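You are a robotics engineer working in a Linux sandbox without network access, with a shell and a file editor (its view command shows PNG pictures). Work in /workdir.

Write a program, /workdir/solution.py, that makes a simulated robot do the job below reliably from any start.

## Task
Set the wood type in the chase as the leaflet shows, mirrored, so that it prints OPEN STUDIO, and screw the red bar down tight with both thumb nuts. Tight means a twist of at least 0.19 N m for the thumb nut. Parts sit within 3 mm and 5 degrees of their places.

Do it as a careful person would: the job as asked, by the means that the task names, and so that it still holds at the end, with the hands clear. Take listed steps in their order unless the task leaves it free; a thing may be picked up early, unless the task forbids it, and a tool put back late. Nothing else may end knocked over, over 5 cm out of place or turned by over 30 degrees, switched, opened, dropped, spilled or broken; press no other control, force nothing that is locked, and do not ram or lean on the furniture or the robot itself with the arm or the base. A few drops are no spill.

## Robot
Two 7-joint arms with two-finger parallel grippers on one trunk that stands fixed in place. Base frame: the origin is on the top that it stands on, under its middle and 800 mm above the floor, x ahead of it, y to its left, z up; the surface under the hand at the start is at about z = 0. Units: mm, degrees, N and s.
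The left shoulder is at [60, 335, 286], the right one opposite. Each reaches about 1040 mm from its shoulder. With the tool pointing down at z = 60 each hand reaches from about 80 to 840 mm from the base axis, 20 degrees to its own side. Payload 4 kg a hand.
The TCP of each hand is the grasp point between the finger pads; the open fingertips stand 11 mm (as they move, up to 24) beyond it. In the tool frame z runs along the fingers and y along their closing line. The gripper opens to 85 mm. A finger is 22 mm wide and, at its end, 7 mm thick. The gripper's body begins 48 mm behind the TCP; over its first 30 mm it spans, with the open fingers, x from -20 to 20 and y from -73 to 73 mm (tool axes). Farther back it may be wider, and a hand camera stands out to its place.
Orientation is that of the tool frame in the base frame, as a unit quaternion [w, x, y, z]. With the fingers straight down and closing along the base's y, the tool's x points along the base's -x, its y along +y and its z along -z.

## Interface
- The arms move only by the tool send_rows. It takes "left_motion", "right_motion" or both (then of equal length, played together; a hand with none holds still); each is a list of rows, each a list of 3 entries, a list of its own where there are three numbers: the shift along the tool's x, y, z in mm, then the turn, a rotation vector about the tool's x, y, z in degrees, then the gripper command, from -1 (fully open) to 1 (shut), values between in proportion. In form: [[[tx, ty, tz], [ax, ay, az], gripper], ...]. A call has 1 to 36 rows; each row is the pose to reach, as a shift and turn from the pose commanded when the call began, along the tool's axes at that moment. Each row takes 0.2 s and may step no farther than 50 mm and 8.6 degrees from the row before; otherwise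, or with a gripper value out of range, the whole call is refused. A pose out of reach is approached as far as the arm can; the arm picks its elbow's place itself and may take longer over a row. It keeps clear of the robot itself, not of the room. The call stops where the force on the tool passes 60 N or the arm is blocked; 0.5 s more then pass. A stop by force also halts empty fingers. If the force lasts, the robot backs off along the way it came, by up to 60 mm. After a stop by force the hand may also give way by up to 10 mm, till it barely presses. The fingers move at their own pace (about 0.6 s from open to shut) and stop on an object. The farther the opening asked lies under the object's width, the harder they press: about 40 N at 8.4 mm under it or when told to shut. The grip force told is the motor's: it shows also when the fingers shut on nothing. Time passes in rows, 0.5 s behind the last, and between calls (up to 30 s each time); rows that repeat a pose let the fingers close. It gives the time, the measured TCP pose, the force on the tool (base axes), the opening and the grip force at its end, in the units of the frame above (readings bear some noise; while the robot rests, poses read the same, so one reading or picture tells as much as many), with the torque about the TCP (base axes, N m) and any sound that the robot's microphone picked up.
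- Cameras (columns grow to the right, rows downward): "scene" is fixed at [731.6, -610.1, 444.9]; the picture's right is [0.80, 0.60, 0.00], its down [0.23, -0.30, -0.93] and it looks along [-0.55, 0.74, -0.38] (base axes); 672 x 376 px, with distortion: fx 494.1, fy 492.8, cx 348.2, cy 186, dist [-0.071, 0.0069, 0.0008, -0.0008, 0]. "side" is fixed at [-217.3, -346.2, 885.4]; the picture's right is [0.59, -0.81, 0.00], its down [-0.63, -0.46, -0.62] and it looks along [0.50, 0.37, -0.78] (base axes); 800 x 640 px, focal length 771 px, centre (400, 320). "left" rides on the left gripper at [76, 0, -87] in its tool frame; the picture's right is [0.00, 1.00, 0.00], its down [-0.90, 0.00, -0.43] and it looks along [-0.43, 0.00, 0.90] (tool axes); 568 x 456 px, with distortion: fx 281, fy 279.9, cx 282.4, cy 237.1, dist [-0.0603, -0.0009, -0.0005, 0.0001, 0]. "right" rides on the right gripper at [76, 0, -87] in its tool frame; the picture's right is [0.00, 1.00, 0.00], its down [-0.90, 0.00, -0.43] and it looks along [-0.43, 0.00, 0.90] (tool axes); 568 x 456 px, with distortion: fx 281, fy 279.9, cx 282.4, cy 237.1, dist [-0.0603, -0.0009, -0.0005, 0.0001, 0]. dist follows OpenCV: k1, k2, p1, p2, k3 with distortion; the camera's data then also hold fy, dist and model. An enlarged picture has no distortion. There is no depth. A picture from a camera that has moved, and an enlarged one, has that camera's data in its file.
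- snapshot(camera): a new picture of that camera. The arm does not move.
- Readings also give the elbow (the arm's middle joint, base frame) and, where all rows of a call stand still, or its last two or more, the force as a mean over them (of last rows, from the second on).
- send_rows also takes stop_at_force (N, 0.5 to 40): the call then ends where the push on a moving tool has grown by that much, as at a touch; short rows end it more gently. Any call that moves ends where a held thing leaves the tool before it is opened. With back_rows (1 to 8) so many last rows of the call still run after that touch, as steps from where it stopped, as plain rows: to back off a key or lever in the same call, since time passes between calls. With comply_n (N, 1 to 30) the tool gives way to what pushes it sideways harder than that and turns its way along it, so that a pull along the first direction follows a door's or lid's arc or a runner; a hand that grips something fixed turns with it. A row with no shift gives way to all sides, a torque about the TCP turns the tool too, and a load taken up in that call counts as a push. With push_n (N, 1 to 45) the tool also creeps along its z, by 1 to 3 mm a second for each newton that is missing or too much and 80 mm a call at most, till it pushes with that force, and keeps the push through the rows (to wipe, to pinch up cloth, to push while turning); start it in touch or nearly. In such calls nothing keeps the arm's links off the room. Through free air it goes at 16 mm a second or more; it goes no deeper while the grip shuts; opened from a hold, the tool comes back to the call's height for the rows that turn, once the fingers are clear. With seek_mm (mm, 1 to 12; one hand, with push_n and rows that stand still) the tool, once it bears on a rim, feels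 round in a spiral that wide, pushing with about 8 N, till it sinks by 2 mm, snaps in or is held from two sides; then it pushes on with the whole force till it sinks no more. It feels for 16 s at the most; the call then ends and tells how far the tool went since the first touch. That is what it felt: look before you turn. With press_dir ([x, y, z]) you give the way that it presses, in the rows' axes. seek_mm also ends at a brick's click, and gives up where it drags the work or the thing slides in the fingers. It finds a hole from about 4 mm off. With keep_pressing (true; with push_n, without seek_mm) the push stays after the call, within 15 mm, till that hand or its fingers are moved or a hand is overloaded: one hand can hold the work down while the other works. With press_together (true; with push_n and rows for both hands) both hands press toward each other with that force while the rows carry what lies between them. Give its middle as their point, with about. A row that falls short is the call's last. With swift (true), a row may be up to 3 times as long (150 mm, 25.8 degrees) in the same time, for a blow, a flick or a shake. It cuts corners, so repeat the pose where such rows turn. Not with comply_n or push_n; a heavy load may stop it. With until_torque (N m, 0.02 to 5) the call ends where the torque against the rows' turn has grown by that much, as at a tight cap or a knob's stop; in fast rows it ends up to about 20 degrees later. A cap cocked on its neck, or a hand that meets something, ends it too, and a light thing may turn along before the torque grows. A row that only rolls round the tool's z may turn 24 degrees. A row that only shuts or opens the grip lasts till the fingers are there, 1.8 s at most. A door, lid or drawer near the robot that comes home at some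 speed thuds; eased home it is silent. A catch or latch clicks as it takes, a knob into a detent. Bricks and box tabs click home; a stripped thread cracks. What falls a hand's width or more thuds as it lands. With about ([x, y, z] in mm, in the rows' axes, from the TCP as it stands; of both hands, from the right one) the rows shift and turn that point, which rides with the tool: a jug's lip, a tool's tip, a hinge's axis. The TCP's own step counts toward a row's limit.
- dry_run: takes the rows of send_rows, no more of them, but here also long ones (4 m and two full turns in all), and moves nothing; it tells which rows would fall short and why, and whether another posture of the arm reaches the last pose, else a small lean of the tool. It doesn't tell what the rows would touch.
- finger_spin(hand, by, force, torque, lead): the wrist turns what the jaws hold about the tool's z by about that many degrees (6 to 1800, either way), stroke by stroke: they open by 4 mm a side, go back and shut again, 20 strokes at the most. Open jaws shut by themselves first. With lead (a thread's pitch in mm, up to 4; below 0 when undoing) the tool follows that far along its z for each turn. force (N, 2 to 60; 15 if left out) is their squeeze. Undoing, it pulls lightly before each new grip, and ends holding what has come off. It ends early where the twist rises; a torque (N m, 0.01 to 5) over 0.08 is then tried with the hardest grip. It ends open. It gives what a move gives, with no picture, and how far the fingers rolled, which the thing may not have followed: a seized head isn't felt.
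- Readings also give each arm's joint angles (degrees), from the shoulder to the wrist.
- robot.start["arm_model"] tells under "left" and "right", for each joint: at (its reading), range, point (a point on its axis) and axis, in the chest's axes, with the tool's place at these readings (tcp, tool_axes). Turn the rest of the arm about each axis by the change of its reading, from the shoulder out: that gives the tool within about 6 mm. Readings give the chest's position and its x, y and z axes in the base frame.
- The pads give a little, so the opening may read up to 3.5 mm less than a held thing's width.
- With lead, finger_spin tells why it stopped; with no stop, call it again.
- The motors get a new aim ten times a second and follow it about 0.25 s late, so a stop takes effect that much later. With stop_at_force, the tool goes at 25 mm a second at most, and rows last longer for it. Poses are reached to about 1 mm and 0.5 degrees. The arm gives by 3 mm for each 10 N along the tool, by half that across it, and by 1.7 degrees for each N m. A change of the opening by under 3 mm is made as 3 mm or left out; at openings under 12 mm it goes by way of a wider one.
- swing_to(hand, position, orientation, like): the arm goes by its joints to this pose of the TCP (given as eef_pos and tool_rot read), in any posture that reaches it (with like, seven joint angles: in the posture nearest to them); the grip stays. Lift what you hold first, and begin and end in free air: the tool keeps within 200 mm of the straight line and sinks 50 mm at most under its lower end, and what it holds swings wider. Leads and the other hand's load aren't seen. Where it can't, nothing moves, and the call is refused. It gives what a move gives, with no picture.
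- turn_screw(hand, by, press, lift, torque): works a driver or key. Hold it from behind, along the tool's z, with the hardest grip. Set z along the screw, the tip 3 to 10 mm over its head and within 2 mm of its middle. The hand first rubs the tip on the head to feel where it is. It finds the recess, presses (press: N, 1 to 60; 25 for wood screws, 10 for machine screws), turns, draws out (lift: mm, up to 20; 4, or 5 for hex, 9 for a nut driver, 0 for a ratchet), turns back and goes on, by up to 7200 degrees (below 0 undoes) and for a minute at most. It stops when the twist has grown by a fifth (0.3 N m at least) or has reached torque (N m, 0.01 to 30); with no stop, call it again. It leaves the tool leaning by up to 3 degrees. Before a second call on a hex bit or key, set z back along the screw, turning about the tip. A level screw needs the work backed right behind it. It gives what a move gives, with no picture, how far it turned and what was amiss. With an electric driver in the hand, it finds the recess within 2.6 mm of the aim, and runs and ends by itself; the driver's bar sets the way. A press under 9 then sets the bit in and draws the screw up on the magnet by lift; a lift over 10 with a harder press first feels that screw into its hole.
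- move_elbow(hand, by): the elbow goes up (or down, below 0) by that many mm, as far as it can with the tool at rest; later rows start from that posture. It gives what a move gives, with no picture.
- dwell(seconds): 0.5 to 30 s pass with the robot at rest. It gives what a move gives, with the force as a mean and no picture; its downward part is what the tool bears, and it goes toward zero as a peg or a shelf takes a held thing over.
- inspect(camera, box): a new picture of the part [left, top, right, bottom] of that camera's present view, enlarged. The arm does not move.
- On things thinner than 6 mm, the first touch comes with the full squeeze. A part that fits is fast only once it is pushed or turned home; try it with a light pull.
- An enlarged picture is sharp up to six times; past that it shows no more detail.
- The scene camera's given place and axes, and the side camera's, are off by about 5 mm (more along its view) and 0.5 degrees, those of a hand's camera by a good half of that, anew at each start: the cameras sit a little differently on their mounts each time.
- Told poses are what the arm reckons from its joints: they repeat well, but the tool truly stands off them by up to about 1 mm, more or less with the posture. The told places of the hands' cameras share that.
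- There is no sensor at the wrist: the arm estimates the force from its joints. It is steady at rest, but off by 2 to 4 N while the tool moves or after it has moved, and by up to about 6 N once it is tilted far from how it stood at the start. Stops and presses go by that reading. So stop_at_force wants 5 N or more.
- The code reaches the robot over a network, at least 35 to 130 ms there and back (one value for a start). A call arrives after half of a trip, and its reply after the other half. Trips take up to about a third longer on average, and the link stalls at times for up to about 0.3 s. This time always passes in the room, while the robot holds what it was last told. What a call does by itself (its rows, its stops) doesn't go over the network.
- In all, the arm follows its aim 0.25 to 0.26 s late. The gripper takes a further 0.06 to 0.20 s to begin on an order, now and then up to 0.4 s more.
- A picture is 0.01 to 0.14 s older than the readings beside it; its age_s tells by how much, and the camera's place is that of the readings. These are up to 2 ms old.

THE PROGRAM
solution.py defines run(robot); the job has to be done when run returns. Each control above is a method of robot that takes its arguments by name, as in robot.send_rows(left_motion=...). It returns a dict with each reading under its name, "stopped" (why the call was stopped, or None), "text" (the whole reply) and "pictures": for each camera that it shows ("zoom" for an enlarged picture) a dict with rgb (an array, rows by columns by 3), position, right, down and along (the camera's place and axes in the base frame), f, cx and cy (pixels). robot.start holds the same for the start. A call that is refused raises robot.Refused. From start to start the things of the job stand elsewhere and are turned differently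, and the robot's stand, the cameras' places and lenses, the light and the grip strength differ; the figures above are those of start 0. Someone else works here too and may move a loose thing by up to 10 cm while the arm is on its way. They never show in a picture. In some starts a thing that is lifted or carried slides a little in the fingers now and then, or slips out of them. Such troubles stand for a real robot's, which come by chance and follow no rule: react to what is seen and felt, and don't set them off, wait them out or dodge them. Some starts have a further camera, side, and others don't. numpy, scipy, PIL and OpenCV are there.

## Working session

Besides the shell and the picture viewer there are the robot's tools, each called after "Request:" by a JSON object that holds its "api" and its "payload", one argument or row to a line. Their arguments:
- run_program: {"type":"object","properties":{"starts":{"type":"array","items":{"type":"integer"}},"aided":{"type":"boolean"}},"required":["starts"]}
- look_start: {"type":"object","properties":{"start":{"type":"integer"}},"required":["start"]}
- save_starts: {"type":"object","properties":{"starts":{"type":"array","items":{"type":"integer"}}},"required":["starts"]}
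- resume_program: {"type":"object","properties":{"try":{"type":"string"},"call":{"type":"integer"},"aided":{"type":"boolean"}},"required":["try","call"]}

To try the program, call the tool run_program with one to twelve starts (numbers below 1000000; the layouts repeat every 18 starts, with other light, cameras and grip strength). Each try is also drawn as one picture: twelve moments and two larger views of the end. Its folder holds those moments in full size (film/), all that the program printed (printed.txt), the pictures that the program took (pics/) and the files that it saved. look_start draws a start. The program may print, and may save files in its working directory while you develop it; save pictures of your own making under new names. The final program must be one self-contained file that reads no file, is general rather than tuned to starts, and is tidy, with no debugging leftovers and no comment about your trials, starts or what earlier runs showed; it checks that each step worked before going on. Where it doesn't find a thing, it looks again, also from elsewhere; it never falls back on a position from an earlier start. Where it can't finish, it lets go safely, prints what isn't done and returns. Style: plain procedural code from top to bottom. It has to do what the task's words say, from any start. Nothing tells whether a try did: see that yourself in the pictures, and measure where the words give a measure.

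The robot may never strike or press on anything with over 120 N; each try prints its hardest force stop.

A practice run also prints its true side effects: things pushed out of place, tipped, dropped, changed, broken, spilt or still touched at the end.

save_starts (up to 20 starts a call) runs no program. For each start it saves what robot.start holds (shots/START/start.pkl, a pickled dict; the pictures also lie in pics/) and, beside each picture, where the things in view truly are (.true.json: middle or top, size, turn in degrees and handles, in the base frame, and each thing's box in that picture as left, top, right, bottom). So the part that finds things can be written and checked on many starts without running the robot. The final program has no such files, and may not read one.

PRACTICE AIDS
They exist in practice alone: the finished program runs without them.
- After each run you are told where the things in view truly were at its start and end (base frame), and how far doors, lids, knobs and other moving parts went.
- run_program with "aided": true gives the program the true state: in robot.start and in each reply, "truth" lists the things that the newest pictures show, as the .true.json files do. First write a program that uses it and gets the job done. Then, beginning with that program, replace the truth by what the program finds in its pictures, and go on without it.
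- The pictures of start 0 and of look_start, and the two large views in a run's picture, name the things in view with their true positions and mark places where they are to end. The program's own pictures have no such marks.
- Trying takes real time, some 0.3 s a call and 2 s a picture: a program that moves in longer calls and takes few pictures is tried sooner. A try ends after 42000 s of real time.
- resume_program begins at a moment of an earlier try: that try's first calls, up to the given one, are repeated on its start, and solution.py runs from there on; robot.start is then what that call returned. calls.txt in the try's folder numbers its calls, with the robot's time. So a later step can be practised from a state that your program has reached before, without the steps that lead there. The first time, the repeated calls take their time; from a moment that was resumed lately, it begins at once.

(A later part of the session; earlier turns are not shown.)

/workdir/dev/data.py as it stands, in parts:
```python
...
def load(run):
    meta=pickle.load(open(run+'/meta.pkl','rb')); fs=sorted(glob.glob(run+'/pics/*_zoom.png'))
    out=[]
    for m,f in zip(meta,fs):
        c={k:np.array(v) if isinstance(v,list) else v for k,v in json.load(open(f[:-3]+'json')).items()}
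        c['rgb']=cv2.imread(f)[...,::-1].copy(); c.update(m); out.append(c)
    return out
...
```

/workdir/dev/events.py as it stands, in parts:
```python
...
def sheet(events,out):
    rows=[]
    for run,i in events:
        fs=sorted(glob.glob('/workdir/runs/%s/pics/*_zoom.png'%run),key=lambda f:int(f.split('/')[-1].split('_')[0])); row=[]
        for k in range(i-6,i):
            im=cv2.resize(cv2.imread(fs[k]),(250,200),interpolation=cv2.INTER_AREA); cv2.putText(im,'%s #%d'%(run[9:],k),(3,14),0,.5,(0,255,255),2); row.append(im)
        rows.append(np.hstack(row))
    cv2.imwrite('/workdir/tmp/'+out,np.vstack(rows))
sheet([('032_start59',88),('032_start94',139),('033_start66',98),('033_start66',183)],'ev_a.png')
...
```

```bash
cd /workdir && cat src/60_parts.py src/65_forme.py
```

```text
# ---------------------------------------------------------------- keeping track of the parts

def sides(kind):
    """The ways in which a kind of part can lie, as options for identify."""
    faces = {"spacer": (0, 1, 3), "strip": (0, 3), "bar": (0,), "nut": (0, 3, 5)}.get(kind, range(6))
    return [(kind, FACES[k]) for k in faces]


def outline(kind, pose):
    return apply(pose, MARKS[kind][:, :3])


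def screens(job, but):
    """The solids that may hide a part, shrunk so that they don't hide what touches them."""
    return [(T, low + 0.6, high - 0.6) for T, low, high in solids(job, but)]


def taken(job, points, margin, but=None):
    """Whether any of the points lies within a margin of the chase or a known part."""
    return any(box_distance(apply(inverse(T), points), low, high).min() < margin for T, low, high in solids(job, but))


def over_chase(job, pose, margin=0):
    return (np.abs(apply(inverse(job["chase"]), pose[:3, 3])[:2]) < np.array(SIZES["chase"][:2]) / 2 + margin).all()


def stud_under(job, kind, pose):
    """The top of the stud that goes through this part, if it is a nut that sits on one; or None."""
    local = apply(inverse(job["chase"]), pose[:3, 3])
    stud = STUDS[norm(STUDS[:, :2] - local[:2], axis=1).argmin()]
    if kind == "nut" and norm(stud[:2] - local[:2]) < 4 and local[2] < stud[2] + 8 and abs(pose[2, 2]) > 0.87:
        return apply(job["chase"], stud)
    return None


def on_stud(job, kind, pose):
    """Whether this is a nut that sits on one of the studs, the right way up."""
    return stud_under(job, kind, pose) is not None and pose[2, 2] > 0


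def plausible(job, kind, pose, but=None):
    """Whether a part can rest like this: on the ground or on another thing, and inside of nothing."""
    points = outline(kind, pose)
    height = (points[:, 2] - ground(job, points)).min()
    core = apply(pose, [10 * X * (kind == "nut")])
    return height > -4 and (height < 4 or taken(job, points, 2, but)) and not taken(job, core, 3, but)


def flat_side(kind, R):
    """The nearest orientation in which a part lies flat on one of its sides."""
    side = R[2] * (np.abs(R[2]) == np.abs(R[2]).max())
    if kind == "nut":
        side = R[2] * (Z if abs(R[2, 2]) > 0.7 else X + Y)
    return Rotation.align_vectors([Z], [R @ side])[0].as_matrix() @ R


def levelled(job, views, part, pose):
    """The pose fitted again as lying flat, if it all but does, or if there is nothing that it could lean on."""
    kind, others = part["kind"], screens(job, part)
    if kind not in FACED and pose[2, 2] < 0:
        pose = pose @ frame(turn(Y, 180))
    flat, stud = flat_side(kind, pose[:3, :3]), stud_under(job, kind, pose)
    if stud is not None:
        return refine(job, views, MARKS[kind], frame(flat, (*stud[:2], pose[2, 3])), others, FLAT)
    level, points = lying(kind, flat, pose[:2, 3], [0], ground(job, pose[None, :3, 3]))[0], outline(kind, pose)
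    slight = np.abs(outline(kind, level) - points).max() < 5 and apart(level, pose)[1] < (4 if kind in WIDTHS else 10)
    alone = np.ptp(ground(job, points + 0.15 * (points - pose[:3, 3]))) == 0 and not taken(job, points, 3, part)
    level = refine(job, views, MARKS[kind], level, others, LEVEL, (1.5, 1.2, 0.8, 0.6))
    loss = likeness(job, views, kind, pose, others) - likeness(job, views, kind, level, others)
    return level if slight or alone and loss < 0.1 else pose


def lose(part):
    """Notes that a part's pose isn't known any more, and its last place if it was ever seen well."""
    part.update(place=part["pose"][:3, 3] if part["seen"] else None, pose=None, sure=False)


def refute(job, part):
    job["false"].append((part["kind"], part["pose"]))
    lose(part)


def refuted(job, kind, pose):
    """How often a kind of part was looked for about here, in vain."""
    return sum(kind == name and apart(pose, other)[0] < max(SIZES[kind]) / 2 for name, other in job["false"])


def vacant(job, pose):
    """Whether a place is worth searching: no known thing lies there, and the leaflet's pictures don't hang over it."""
    offsets = job["leaflet"] - pose[:3, 3]
    covered = (norm(offsets[:, :2], axis=1) < 4) & (offsets[:, 2] > 10)
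    return not covered.any() and not taken(job, pose[None, :3, 3], 2)


def known_parts(job):
    return [part for part in job["parts"] if part["pose"] is not None]


def lost_kinds(job):
    return sorted({part["kind"] for part in job["parts"] if part["pose"] is None})


def find_parts(job, views, cells):
    """Looks in the cells for the parts whose places aren't known: first for those that lie face up, then for all.

    The next best fits are kept as clues, since other things may look more like a part than it does itself in glare.
    """
    clues, more = [], min(len(job["false"]), 10)
    for least in (0.7, 0.6):
        letters = [(kind, FACES[0]) for kind in lost_kinds(job) if kind in WIDTHS and kind != "I"]
        searches = [(option, [option], 7) for kind in lost_kinds(job) for option in sides(kind)]
        if least > 0.6:
            searches = [((kind, FACES[0]), [(kind, FACES[0])], 8 + 14 * (kind == "spacer"))
                        for kind in lost_kinds(job) if kind not in dict(letters)]
            searches += [(("U", FACES[0]), letters, len(letters) + 14)] * bool(letters)
        found = []
        for (kind, face), options, count in searches:
            tried = []
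            for guess in spots(job, views, kind, face, cells):
                if len(tried) < count + more and vacant(job, guess) and all(apart(guess, T)[0] > 14 for T in tried):
                    tried.append(guess)
                    found += identify(job, views, options, guess, screens(job, None), leaning=True)
        for score, kind, pose in sorted(found, key=lambda entry: -entry[0]):
            part = next((part for part in job["parts"] if part["kind"] == kind and part["pose"] is None), None)
            if part is not None and score > (0.8 if refuted(job, kind, pose) else least + DOUBT.get(kind, 0)):
                pose = levelled(job, views_of(job, views, pose[:3, 3], 25, 5), part, pose)
                if plausible(job, kind, pose):
                    part.update(pose=pose, sure=False, seen=score > 0.8)
                    note("   found", kind, score, pose[:3, 3], round(slope(pose[:3, 2])))
            elif score > 0.58 + DOUBT.get(kind, 0):
                clues.append((kind, pose))
    job["clues"] = clues + job["clues"]


def look_down(job, point, radius):
    """Two close views of a ball round a point, from stands 100 mm apart. There are none if neither hand gets there."""
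    divide = 0.15 * sum(tool_pose(job, hand)[1, 3] for hand in HANDS)
    hands = sorted(HANDS, key=lambda hand: SIDE[hand] * (divide - point[1]))
    balls = {hand: obstacles(job, hand) for hand in hands}
    for lean, hand, yaw in product(sorted(grid(40, 20), key=norm), hands, (0, 45, -45, 90, -90, 135, -135, 180)):
        now = tool_pose(job, hand)
        over = frame(turn(lean, 1) @ turn(Z, heading(now @ frame(DOWN)) + yaw) @ DOWN, point)
        stands = sorted((over @ shift(-55, y, -95) for y in (-50, 50)), key=lambda T: apart(T, now)[0])
        if all(within_reach(job, hand, balls[hand], T, OPEN, 20) for T in stands):
            use(job, hand)
            views = [close_up(job, hand, point, radius) for T in stands if go(job, hand, T, OPEN)]
            if len(views) == 2:
                return views
    return []


def contents(job):
    return [part for part in known_parts(job) if over_chase(job, part["pose"])]


def move_chase(job, pose):
    """Notes a new pose for the chase, and takes what lies in it along."""
    for part in contents(job):
        part["pose"] = pose @ inverse(job["chase"]) @ part["pose"]
    job["chase"] = pose


def follow_chase(job, views):
    """Fits the chase and its contents anew, since the arms' readings stray a little with the posture.

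    The error in height is taken out of the views instead.
    """
    to_chase = inverse(job["chase"])
    marks = np.vstack([MARKS["chase"]] + [moved_marks(MARKS[part["kind"]][:100], to_chase @ part["pose"])
                                          for part in contents(job) if part["sure"]])
    seen = refit(job, views, marks, job["chase"], screens(job, None), (0.3, 0.3, 0.5, 100, 100, 1))
    move_chase(job, frame(turn(Z, heading(seen)), (*seen[:2, 3], FLOOR)))
    for view in views:
        view["told"] = shift(z=FLOOR - seen[2, 3]) @ view["told"]
    note("   chase", show(to_chase @ seen)[[0, 1, 2, 5]])


def in_sight(job, views, part):
    """The views that show a good share of a part."""
    marks = MARKS[part["kind"]]
    return [view for view in views_of(job, views, part["pose"][:3, 3], 22, 4)
            if len(shown_marks(job, view, marks, part["pose"], screens(job, part))) > 0.2 * len(marks)]


def fit_again(job, views, part, stiffness):
    """A known part's score and pose in new views. It counts as shifted only if that matches clearly better."""
    marks, others = MARKS[part["kind"]], screens(job, part)
    poses = [refine(job, views, marks, part["pose"], others, stiffness, (1.5, 1, 0.7, 0.5)),
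             refit(job, views, marks, part["pose"], others, stiffness)]
    scores = [likeness(job, views, part["kind"], pose, others) - doubt for pose, doubt in zip(poses, (0, 0.04))]
    if max(scores) < 0.77 or max(apart(poses[np.argmax(scores)], part["pose"])) > 2: note("   recheck", part["kind"], len(views), np.array(scores), show(inverse(part["pose"]) @ poses[np.argmax(scores)]))
    return max(scores), poses[np.argmax(scores)]


def recheck(job, views, part):
    """Fits a part anew if two views show its place, and notes whether it is there. Tells if it is plainly gone.

    For a part that was sure to be in the chase, a fair match is enough to stay so.
    """
    seeing = in_sight(job, views, part)
    if len(seeing) < 2:
        return False
    score, pose = fit_again(job, seeing, part, (0.3,) * 6)
    if score > 0.77 and plausible(job, part["kind"], pose, part):
        part.update(pose=levelled(job, seeing, part, pose), sure=True, seen=True)
    elif score < 0.6 or not over_chase(job, pose) or apart(pose, part["pose"])[0] > 2:
        part["sure"] = False
    return score < 0.4


def view_radius(kind):
    return 70 if SIZES[kind][0] < 100 else 110


def recognise(job, views, part):
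    """Tells whether the views show this very part about where it is thought to be, and notes its pose.

    If they show another letter there, the two were mixed up, and change places in the list.
    """
    kind, others = part["kind"], screens(job, part)
    loose = [other for other in job["parts"] if other["pose"] is None or not over_chase(job, other["pose"])]
    rivals = {other["kind"]: other for other in loose if kind in WIDTHS and other["kind"] in WIDTHS.keys() - {kind}}
    fits = identify(job, views, sides(kind) + list(product(rivals, FACES[:1])), part["pose"], others, leaning=True)
    if fits and fits[0][0] < 0.8:
        fits += identify(job, views, sides(kind), fits[0][2], others, leaning=True)
    fits.append((likeness(job, views, kind, part["pose"], others), kind, part["pose"]))
    score, name, pose = max(fits, key=lambda fit: fit[0] * plausible(job, *fit[1:], part))
    note("   recognise", kind, "as", name, score, fits[-1][0], show(inverse(part["pose"]) @ pose), round(slope(pose[:3, 2])))
    doubt = FORME_DOUBT * (not part["seen"]) if over_chase(job, pose) else DOUBT.get(kind, 0)
    if score < 0.68 + doubt or not plausible(job, name, pose, part):
        refute(job, part)
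    elif name != kind:
        part.update(pose=rivals[name]["pose"], sure=False, seen=False)
        rivals[name].update(pose=pose, sure=False, seen=True)
    else:
        part.update(pose=levelled(job, views, part, pose), sure=True, seen=True)
    return part["sure"]


def examine(job, part):
    """Goes and looks closely at a part. Tells whether it is there."""
    in_chase = over_chase(job, part["pose"])
    height = max(outline(part["kind"], part["pose"])[:, 2].max() - 25, part["pose"][2, 3])
    views = look_down(job, np.r_[part["pose"][:2, 3], height], view_radius(part["kind"]) + 20 * in_chase)
    part["sure"] = False
    if not views:
        if not part["seen"]:
            refute(job, part)
        return False
    if in_chase:
        follow_chase(job, views)
    for other in known_parts(job):
        if recheck(job, views, other) and other is not part and not over_chase(job, other["pose"]):
            lose(other)
    return in_chase and part["sure"] or recognise(job, views, part)


def clear_room(job):
    """Takes out of the room's points those that belong to a part, or lie on two of the survey's sight lines to one."""
    points, blocks = job["room"], [(T, low - 8, high + 8) for T, low, high in solids(job)]
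    ghosts = sum(hidden(eye + (points - eye) * eye[2] / (eye[2] - points[:, 2:]), eye, blocks)
                 & ~hidden(points, eye, blocks) for eye in job["eyes"])
    gaps = np.min([box_distance(apply(inverse(T), points), low, high) for T, low, high in blocks], axis=0)
    job["room"] = points[(ghosts < 2) & (gaps > 6)]


def search(job, place, reach, offset):
    """Surveys the work place within a reach of a place again, for the lost parts and for whatever has moved."""
    views = survey(job, offset, place, reach + 110)
    chase = find_chase(job, [views], [job["chase"]])
    if chase is None and len(views_of(job, views, job["chase"][:3, 3], 40, 3)) == 3:
        chase = find_chase(job, [views], least=0.75)
    note("   refound", None if chase is None else show(inverse(job["chase"]) @ chase))
    if chase is not None and max(apart(chase, job["chase"])) > 4:
        move_chase(job, chase)
    for part in known_parts(job):
        if not over_chase(job, part["pose"]) and recheck(job, views, part):
            lose(part)
    cells = np.array([cell for cell in work_cells() if norm(cell[:2] - place[:2]) < reach + 40])
    raised = [cell + (0, 0, z) for cell in cells if over_chase(job, frame(p=cell), 50) for z in (12, 27)]
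    find_parts(job, views, [*cells, *raised])


# ---------------------------------------------------------------- the forme

def make_slot(kind, x, y, side=0, bottom=0):
    """A part's place in the chase's frame, and the side toward which it is packed."""
    return {"kind": kind, "pose": frame(turn(Z, -90), (x, y, bottom + SIZES[kind][2] / 2)), "side": side,
            "done": False, "tight": False, "steps": 0, "pushes": 0}


def make_slots():
    """All places in the order of work. A line is packed from both walls, and its third piece closes it."""
    lines = []
    for x, kinds in zip((HEAD - 21, HEAD - 76), LINES):
        widths = np.array([SIZES[kind][0] for kind in kinds])
        middles, spare = np.cumsum(widths) - widths / 2 - widths.sum() / 2, INNER - widths.sum() / 2
        lines.append([make_slot(kinds[k], x, middles[k] + side * spare, side)
                      for k, side in ((0, -1), (1, -1), (5, 1), (4, 1), (3, 1), (2, 0))])
    nuts = [make_slot("nut", x, y, bottom=SIZES["bar"][2]) for x, y, _ in STUDS]
    return [*lines[0], make_slot("strip", HEAD - 48.5, 0), *lines[1], make_slot("bar", STUDS[0, 0] + 11, 0), *nuts]


def spins(kind):
    """The turns about its own z that leave a part looking the same."""
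    step = 30 if kind == "nut" else 180 if kind in ("spacer", "strip", *"OSNI") else 360
    return [frame(turn(Z, angle)) for angle in range(0, 360, step)]


def misfit(job, part, slot):
    """How a part lies off a slot: its shift in the chase's frame, and its angle."""
    pose = inverse(job["chase"]) @ part["pose"]
    angle = min(apart(slot["pose"] @ S, pose)[1] for S in spins(slot["kind"]))
    return pose[:3, 3] - slot["pose"][:3, 3], slope(pose[:3, 2]) if slot["kind"] == "nut" else angle


def sits(job, part, slot):
    if part["kind"] != slot["kind"] or part["pose"] is None:
        return False
    offset, angle = misfit(job, part, slot)
    return norm(offset[:2]) < 2.6 and abs(offset[2]) < (2.2 if part["kind"] == "nut" else 1.6) and angle < 4


def finished(job, slot):
    return slot["done"] and any(part["sure"] and sits(job, part, slot) for part in job["parts"])


def reopen(job):
    """Has all that is set looked at and packed again, when something is in the way of the next part."""
    for slot in job["slots"]:
        slot.update(done=False, pushes=0)


def part_for(job, slot):
    """The nearest part of a slot's kind that isn't set in another slot. One whose place isn't known comes last."""
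    return min((part for part in job["parts"] if part["kind"] == slot["kind"]), key=lambda part: (
        any(sits(job, part, other) for other in job["slots"] if other is not slot),
        np.inf if part["pose"] is None else norm(misfit(job, part, slot)[0])))
```

```bash
cd /workdir && cat src/70_plan.py
```

```text
# ---------------------------------------------------------------- planning

def bite(grasp, width):
    """How many millimetres of a nut's wheel, along its axis, lie between the pads."""
    axis = apply(inverse(grasp), np.outer(np.arange(-3, 7), Z))
    return ((np.abs(axis[:, 0]) < 10) & (axis[:, 2] < finger_tip(width))).sum()


def grasps(kind, pose, skews=(0,)):
    """The ways to grip a part as it lies, the best first: a cost, the tool's pose in the part's frame and the width.

    With a skew (degrees) the jaws meet the part's corners instead of its sides.
    """
    low, high = part_boxes(kind)[0]
    size, down, ways = SIZES[kind], -pose[2, :3], []
    axes = [(turn(Z, yaw) @ Y, Z) for yaw in range(0, 360, 30 if kind == "nut" else 90)] + [(Z, X), (-Z, X)]
    for (square, first), skew in product(axes, skews):
        across = np.cross(square, first)
        inward = max((first, -first, across, -across), key=lambda axis: axis @ down + 0.3 * abs(axis[2]))
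        closing = turn(inward, skew) @ square
        width, height = min(np.abs(square) @ size, max(size)), min(np.abs(inward) @ (high - low), max(high - low))
        if skew:
            width = min(np.abs(closing) @ size, (width + 22 * norm(np.cross(closing, square))) / (closing @ square))
        if width > 60 or abs(closing @ down) > 0.7:
            continue
        middle = (low + high) / 2 * (1 - np.abs(square))
        deep = {"bar": 4.8, "I": 6.5, "nut": height / 2 + 2.5}.get(kind, height / 2)
        depths = sorted({deep, (deep + 3.5) / 2, 3.5}, reverse=True)
        for tilt, depth, aside in product(TILTS, depths, ASIDES):
            approach = turn(closing, tilt) @ inward
            tip = middle + (depth - height / 2) * inward + aside * np.cross(closing, inward)
            if approach @ down > 0.5 and not (skew and max(abs(tilt) / 8, abs(aside)) > 4):
                grasp = frame(np.c_[np.cross(closing, approach), closing, approach], tip) @ shift(z=-finger_tip(width))
                if kind != "nut" or bite(grasp, width) >= 3:
                    ways.append((abs(tilt) / 10 + 3 * (deep - depth) / deep + abs(aside) / 5, grasp, width))
    return sorted(ways, key=lambda way: way[0])


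def pick_opening(job, hand, balls, tool, width):
    """The opening with which a hand can come to a grip and lift from it, or None."""
    if posture(job, hand, tool) is None or posture(job, hand, tool @ shift(z=-HOVER)) is None:
        return None
    for opening, margin in ((width + 16, 2.5), (width + 8, 1.2)):
        stages = [(tool @ shift(z=-back), opening) for back in (0, 15, 35, HOVER)]
        stages += [(shift(z=up) @ tool, width) for up in (0, 20, LIFT)]
        if all(clearance(job, balls, T, hand_boxes(gap)) > margin for T, gap in stages):
            return opening
    return None


def slot_goals(job, part, slot):
    """The ways of a part into its slot: its pose when lowered, its pose when let go, the shift that presses it home,
    and how far it may drop from there. There are none if it doesn't fit between its neighbours.
    """
    kind, pose, chase, toward = slot["kind"], slot["pose"], job["chase"], np.array([1, slot["side"], 0])
    landing, release, press, drop = pose, pose, 0 * Z, 0.7
    if kind == "strip":
        landing, release = shift(-30) @ pose @ frame(turn(Z, 18)), shift(-20) @ pose
    elif kind == "bar":
        drop = STUDS[0, 2] - 0.9
    elif kind == "nut":
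        landing = release = shift(z=STUDS[0, 2] - SIZES["bar"][2] - 5.7) @ pose
    else:
        half, back = np.array(SIZES[kind])[[1, 0]] / 2, np.zeros(3)
        points = np.vstack([apply(inverse(chase) @ T, box_surface(*box, 4)) for T, *box in solids(job, part)])
        points = points[:, :2] - pose[:2, 3]
        for k in (0, 1):
            lane = points[np.abs(points[:, 1 - k]) < half[1 - k] - 4, k]
            low, high = lane[lane < 0].max(initial=-99) + half[k], lane[lane >= 0].min(initial=99) - half[k]
            spare = min((high - low) / 2, 1.6)
            if spare < 0.3:
                return []
            back[k] = np.clip(-1.6 * toward[k], low + spare, high - spare)
        slim = kind == "I"
        landing, press, drop = frame(p=back) @ pose, toward * (1, not slim, 0), 6 if slim else 10.5
        release = pose if slot["side"] else shift(y=back[1]) @ pose
    return [(chase @ landing @ S, chase @ release @ S, chase[:3, :3] @ press, drop) for S in spins(kind)]


def standing_things(job, but, height):
    """The obstacles above a height, without the robot's."""
    balls = obstacles(job, HANDS[0], but)
    return balls[(balls[:, 2] > height) & (balls[:, 3] < 10)]


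def open_goals(job, part, near, faces):
    """Goals, as for a slot, that lay a part with one of these sides up on open, level ground that both hands reach."""
    things = KDTree(standing_things(job, part, BOARD + 1)[:, :2])
    places = [place for place in grid(360, 20) + (350, 0, 0)
              if 230 < place[0] < 480 and not over_chase(job, frame(p=place))
              and all(290 < norm(place[:2] - (60, y)) < 680 for y in (-335, 335))]
    places = sorted((place for place in places if things.query(place[:2])[0] > 30),
                    key=lambda place: norm(place - near) + norm(place - job["chase"][:3, 3]))
    goals = []
    for face in faces:
        poses, enough = [], 40 if face[2, 2] > 0.5 else 24
        for place in places:
            if len(poses) < enough and all(norm(place[:2] - pose[:2, 3]) > 50 for pose in poses):
                for pose in lying(part["kind"], face, place, range(0, 360, 45), ground(job, place[None])):
                    points = outline(part["kind"], pose)
                    under = ground(job, points + 0.15 * (points - pose[:3, 3]))
                    if np.ptp(under) == 0 and things.query(points[:, :2])[0].min() > 27:
                        poses.append(pose)
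        goals += [(pose, pose, 0 * Z, 0.7) for pose in poses]
    return goals


def quarter_turns(kind, R):
    """How many quarter turns a part is from upright. The jaws can only roll the strip by way of standing it on end."""
    if kind == "strip":
        return (1, 2, 0)[np.abs(R[2, :3]).argmax()]
    return round(slope(R[:3, 2] if kind in FACED else np.abs(R[:3, 2])) / 90)


def goal_groups(job, part, slot, pose):
    """The goals for a part that lay like this, best first: its slot, then open ground with it ever less upright.

    If it has to stay on its side, it had better face a new way, since that gives the hands new ways to right it.
    """
    kind = part["kind"]
    if slot is not None:
        yield True, slot_goals(job, part, slot)
    for turns in range(quarter_turns(kind, pose) + 1):
        goals = open_goals(job, part, pose[:3, 3], [face for face in FACES if quarter_turns(kind, face) == turns])
        if turns == quarter_turns(kind, pose) > 0:
            yield False, [goal for goal in goals if all(goal[0][:3, 2] @ way < 0.5 for way in part["faced"])]
        yield False, goals


def lowering(job, hand, balls, held, goal, final, margin):
    """The tool's poses that lower what it holds to a goal and press it home, as low as the fingers allow; or None."""
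    landing, release, press, most = goal
    tools = [T @ inverse(held["pose"]) for T in (landing, release)]
    steepest = 56 if not final else 4 if held["kind"] in ("nut", "bar") else 16
    if (slope(-tools[0][:3, 2]) > steepest or final and held["kind"] == "nut" and abs(held["pose"][0, 3]) > 1.8
            or any(posture(job, hand, shift(z=up) @ tools[0]) is None for up in (0, HOVER))):
        return None
    lowest, shapes = None, [hand_boxes(held["width"] + more) for more in (0, 6)]
    for drop in (most + HOVER, most + 20, *np.arange(most, 0.6, -0.7)):
        if any(clearance(job, balls, shift(z=drop) @ T, boxes) < margin for T, boxes in product(tools, shapes)):
            break
        lowest = drop
    if lowest is None or lowest > most:
        return None
    return shift(z=lowest) @ tools[0], frame(p=press + lowest * Z) @ tools[1]


def failed_before(job, hand, tool):
    return any(hand == other and apart(tool, T)[0] <= 9 and apart(tool, T)[1] <= 8 for other, T in job["failed"])


def plan(job, part, slot, skews=(0,)):
    """How to move a part toward its slot, or with none out of the way: a hand, grasp, width and opening; or None."""
    kind, pose = part["kind"], part["pose"]
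    balls = {hand: obstacles(job, hand, part) for hand in HANDS}
    ways = [(cost, hand, grasp, width) for cost, grasp, width in grasps(kind, pose, skews) for hand in HANDS
            if not failed_before(job, hand, pose @ grasp)]
    openings = {}
    for final, goals in goal_groups(job, part, slot, pose):
        found = []
        for number, (cost, hand, grasp, width) in enumerate(ways):
            if found and cost > found[0][0] + 0.01:
                break
            held = {"kind": kind, "pose": inverse(grasp), "width": width}
            tool = pose @ grasp
            if number not in openings:
                openings[number] = pick_opening(job, hand, balls[hand], tool, width)
            for goal in sorted(goals, key=lambda goal: apart(goal[0], pose)[1]) if openings[number] else []:
                tools = lowering(job, hand, balls[hand], held, goal, final, 1.5)
                if tools is not None:
                    angles = [joint_angles(job, hand), posture(job, hand, tool), posture(job, hand, tools[0])]
                    travel = np.abs(np.diff(angles, axis=0)).max(1).sum() + 150 * (tool_pose(job, hand)[2, 3] > 280)
                    found.append((cost, travel, (hand, grasp, width, openings[number])))
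                    break
        if found:
            note("   plan", kind, "final" if final else "staged", found[0][0], len(found))
            return min(found, key=lambda entry: entry[1])[2]
    return None
```

```bash
cd /workdir && python3 - <<'E'
import glob,json,numpy as np
for run in ('runs/036_start78','runs/036_start94'):
    fs=sorted(glob.glob(run+'/pics/*_zoom.json'),key=lambda f:int(f.split('/')[-1].split('_')[0]))
    J=[json.load(open(f)) for f in fs]; f0=min(j['f'] for j in J)
    print(J[0].keys(), fs[0])
    wide=[i for i,j in enumerate(J) if j['f']<f0*1.05 and j['position'][2]>400]
    firsts=[i for k,i in enumerate(wide) if k==0 or i-wide[k-1]>4]
    print(run.split('/')[-1],len(J),[(i,sum(1 for w in wide if i<=w<([x for x in firsts if x>i]+[9999])[0])) for i in firsts])
    L=[l.split() for l in open(run+'/calls.txt')]
    ins=[(int(l[0]),l[1]) for l in L if l[3]=='inspect']
    print(len(ins), [(i,ins[i]) for i in range(100,len(ins),25)])
E
```

```text
dict_keys(['position', 'right', 'down', 'along', 'f', 'cx', 'cy', 'age_s']) runs/036_start78/pics/009_zoom.json
036_start78 736 [(0, 12), (102, 8), (143, 8), (185, 7), (232, 7), (293, 7), (327, 7), (364, 7), (448, 14), (514, 12), (572, 12), (630, 12), (688, 12)]
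736 [(100, (348, '538.6')), (125, (398, '600.2')), (150, (461, '725.0')), (175, (496, '762.3')), (200, (571, '866.2')), (225, (673, '1014.7')), (250, (721, '1059.0')), (275, (824, '1224.2')), (300, (937, '1381.5')), (325, (991, '1472.3')), (350, (1046, '1532.1')), (375, (1147, '1690.0')), (400, (1244, '1840.8')), (425, (1327, '1946.1')), (450, (1397, '2041.7')), (475, (1430, '2067.1')), (500, (1465, '2107.9')), (525, (1505, '2154.6')), (550, (1539, '2180.3')), (575, (1578, '2230.9')), (600, (1612, '2256.5')), (625, (1648, '2302.1')), (650, (1683, '2328.2')), (675, (1716, '2350.9')), (700, (1757, '2406.9')), (725, (1790, '2429.9'))]
dict_keys(['position', 'right', 'down', 'along', 'f', 'cx', 'cy', 'age_s']) runs/036_start94/pics/010_zoom.json
036_start94 522 [(0, 12), (129, 7), (177, 7), (217, 8), (255, 9), (309, 12), (359, 7), (407, 12), (472, 12)]
522 [(100, (324, '507.5')), (125, (493, '772.4')), (150, (558, '865.5')), (175, (702, '1142.4')), (200, (751, '1204.7')), (225, (829, '1349.3')), (250, (863, '1404.9')), (275, (901, '1439.6')), (300, (943, '1525.1')), (325, (985, '1574.1')), (350, (1017, '1593.4')), (375, (1053, '1657.1')), (400, (1103, '1758.5')), (425, (1145, '1841.8')), (450, (1177, '1861.1')), (475, (1226, '1965.7')), (500, (1259, '1985.8'))]
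```

```bash
cd /workdir && cat > dev/strip.py <<'E'
# dev/strip.py RUN out i j k ...   (contact sheet of zoom pictures; a-b = range without survey tiles)
import sys,glob,cv2,json,numpy as np
run=sys.argv[1]
fs=sorted(glob.glob('/workdir/runs/%s/pics/*_zoom.png'%run),key=lambda f:int(f.split('/')[-1].split('_')[0]))
ins=[l.split()[0] for l in open('/workdir/runs/%s/calls.txt'%run) if l.split()[3]=='inspect']
idx=[]
for a in sys.argv[3:]:
    if '-' in a:
        lo,hi=map(int,a.split('-')); idx+=[k for k in range(lo,min(hi+1,len(fs))) if json.load(open(fs[k][:-3]+'json'))['position'][2]<400]
    else: idx.append(int(a))
cols=6 if len(idx)>12 else 4 if len(idx)>6 else 3 if len(idx)>4 else 2; w=1500//cols; h=int(w*.8)
ims=[]
for k in idx:
    im=cv2.resize(cv2.imread(fs[k]),(w,h),interpolation=cv2.INTER_AREA); cv2.putText(im,'#%d c%s'%(k,ins[k] if k<len(ins) else '?'),(3,14),0,.5,(0,255,255),2); ims.append(im)
while len(ims)%cols: ims.append(np.zeros_like(ims[0]))
cv2.imwrite('/workdir/tmp/'+sys.argv[2],np.vstack([np.hstack(ims[i:i+cols]) for i in range(0,len(ims),cols)])); print(len(idx))
E
python3 dev/strip.py 036_start78 a.png 280-365; python3 dev/strip.py 036_start94 b.png 166-310
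```

```text
28
47
```

View /workdir/tmp/a.png

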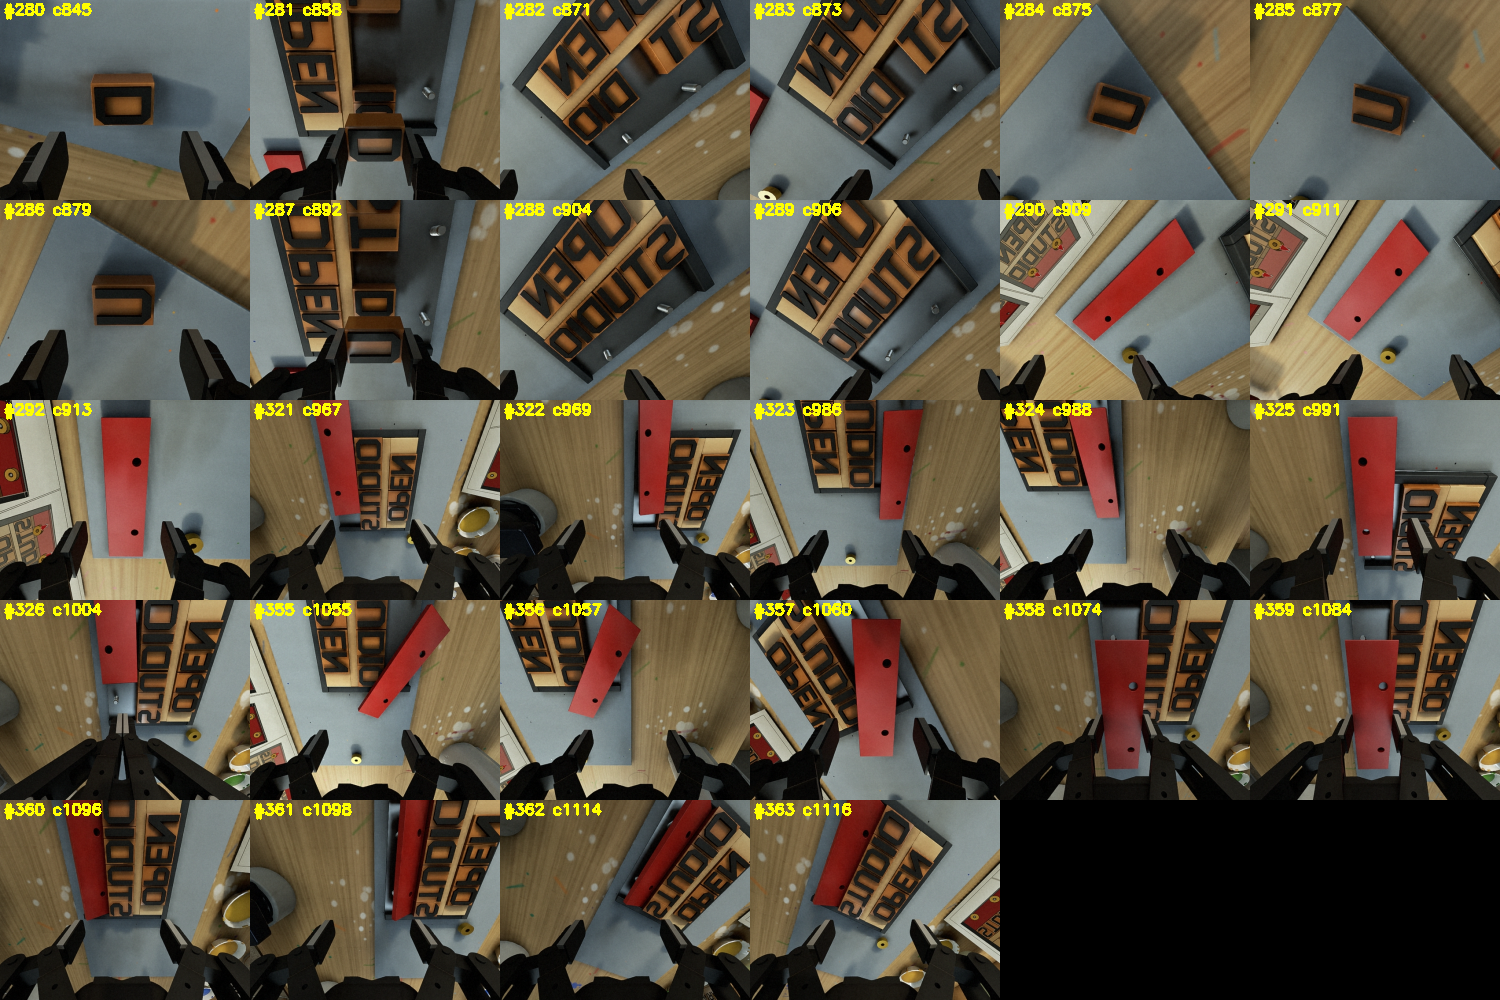

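```bash
cd /workdir && sed -n 1060,1120p runs/036_start78/calls.txt | tr '\n' ';' ; python3 dev/strip.py 036_start78 a.png 358 359 360 361 ; python3 dev/strip.py 036_start78 c.png 364-447
```

```text
1060 1562.2 s inspect;1061 1563.3 s send_rows;1062 1564.3 s send_rows;1063 1565.3 s send_rows;1064 1566.4 s send_rows;1065 1569.6 s send_rows;1066 1570.7 s send_rows;1067 1571.7 s send_rows;1068 1572.7 s send_rows;1069 1573.7 s send_rows;1070 1575.1 s send_rows;1071 1576.5 s send_rows;1072 1578.4 s move_elbow;1073 1583.7 s send_rows;1074 1583.8 s inspect;1075 1585.5 s send_rows;1076 1588.0 s send_rows;1077 1589.0 s send_rows;1078 1590.0 s send_rows;1079 1591.1 s send_rows;1080 1592.2 s send_rows;1081 1593.7 s send_rows;1082 1595.1 s send_rows;1083 1596.6 s send_rows;1084 1596.8 s inspect;1085 1598.5 s send_rows;1086 1601.0 s send_rows;1087 1602.0 s send_rows;1088 1603.0 s send_rows;1089 1604.0 s send_rows;1090 1605.1 s send_rows;1091 1606.5 s send_rows;1092 1607.5 s send_rows;1093 1609.2 s send_rows;1094 1610.8 s send_rows;1095 1612.5 s send_rows;1096 1612.6 s inspect;1097 1614.3 s send_rows;1098 1614.6 s inspect;1099 1624.3 s send_rows;1100 1625.3 s send_rows;1101 1626.3 s send_rows;1102 1627.3 s send_rows;1103 1628.4 s send_rows;1104 1631.0 s send_rows;1105 1632.7 s send_rows;1106 1633.9 s send_rows;1107 1635.0 s send_rows;1108 1636.0 s send_rows;1109 1637.0 s send_rows;1110 1638.0 s send_rows;1111 1640.7 s send_rows;1112 1642.3 s send_rows;1113 1644.0 s send_rows;1114 1644.1 s inspect;1115 1645.8 s send_rows;1116 1645.9 s inspect;1117 1654.8 s send_rows;1118 1655.9 s send_rows;1119 1656.9 s send_rows;1120 1658.0 s send_rows;4
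56
```

View /workdir/tmp/a.png

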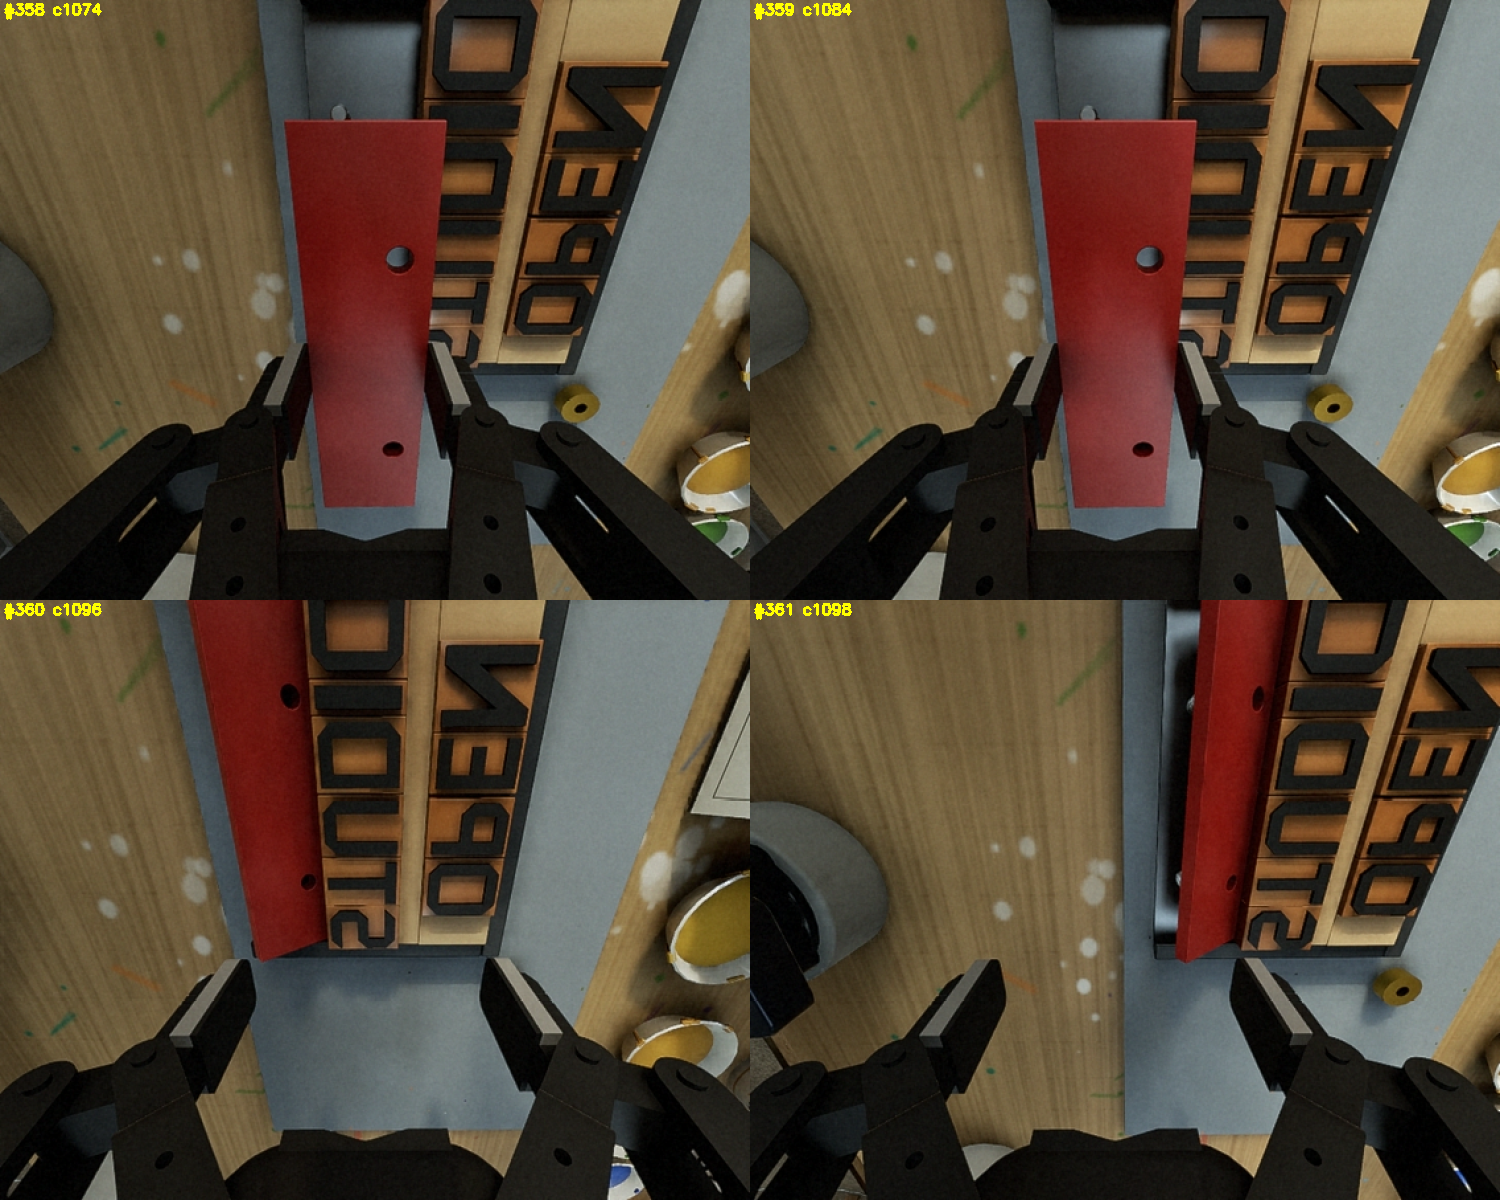

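View /workdir/tmp/b.png

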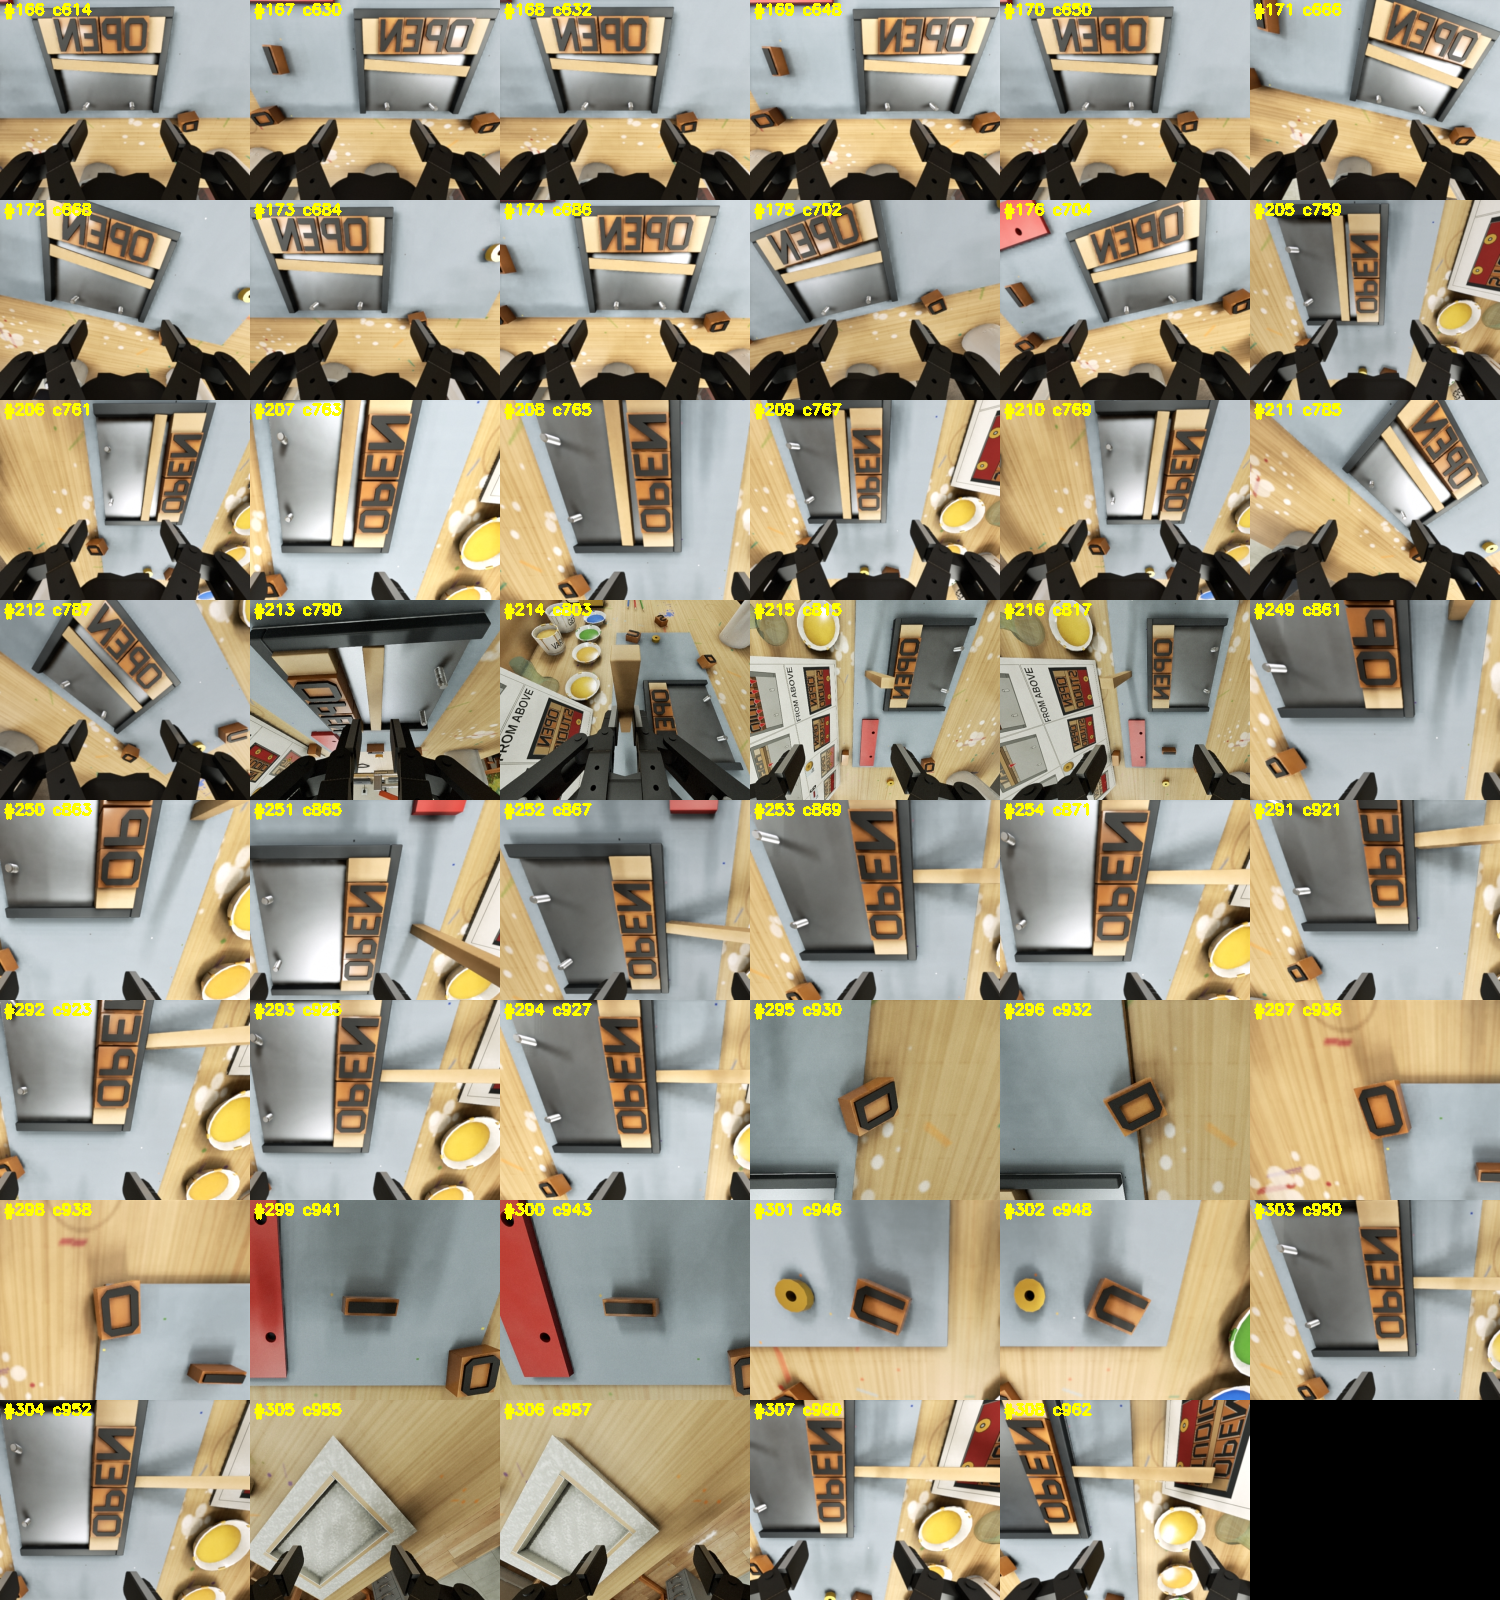

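```bash
cd /workdir
python3 dev/strip.py 036_start94 b.png 120-165
```

```text
18
```

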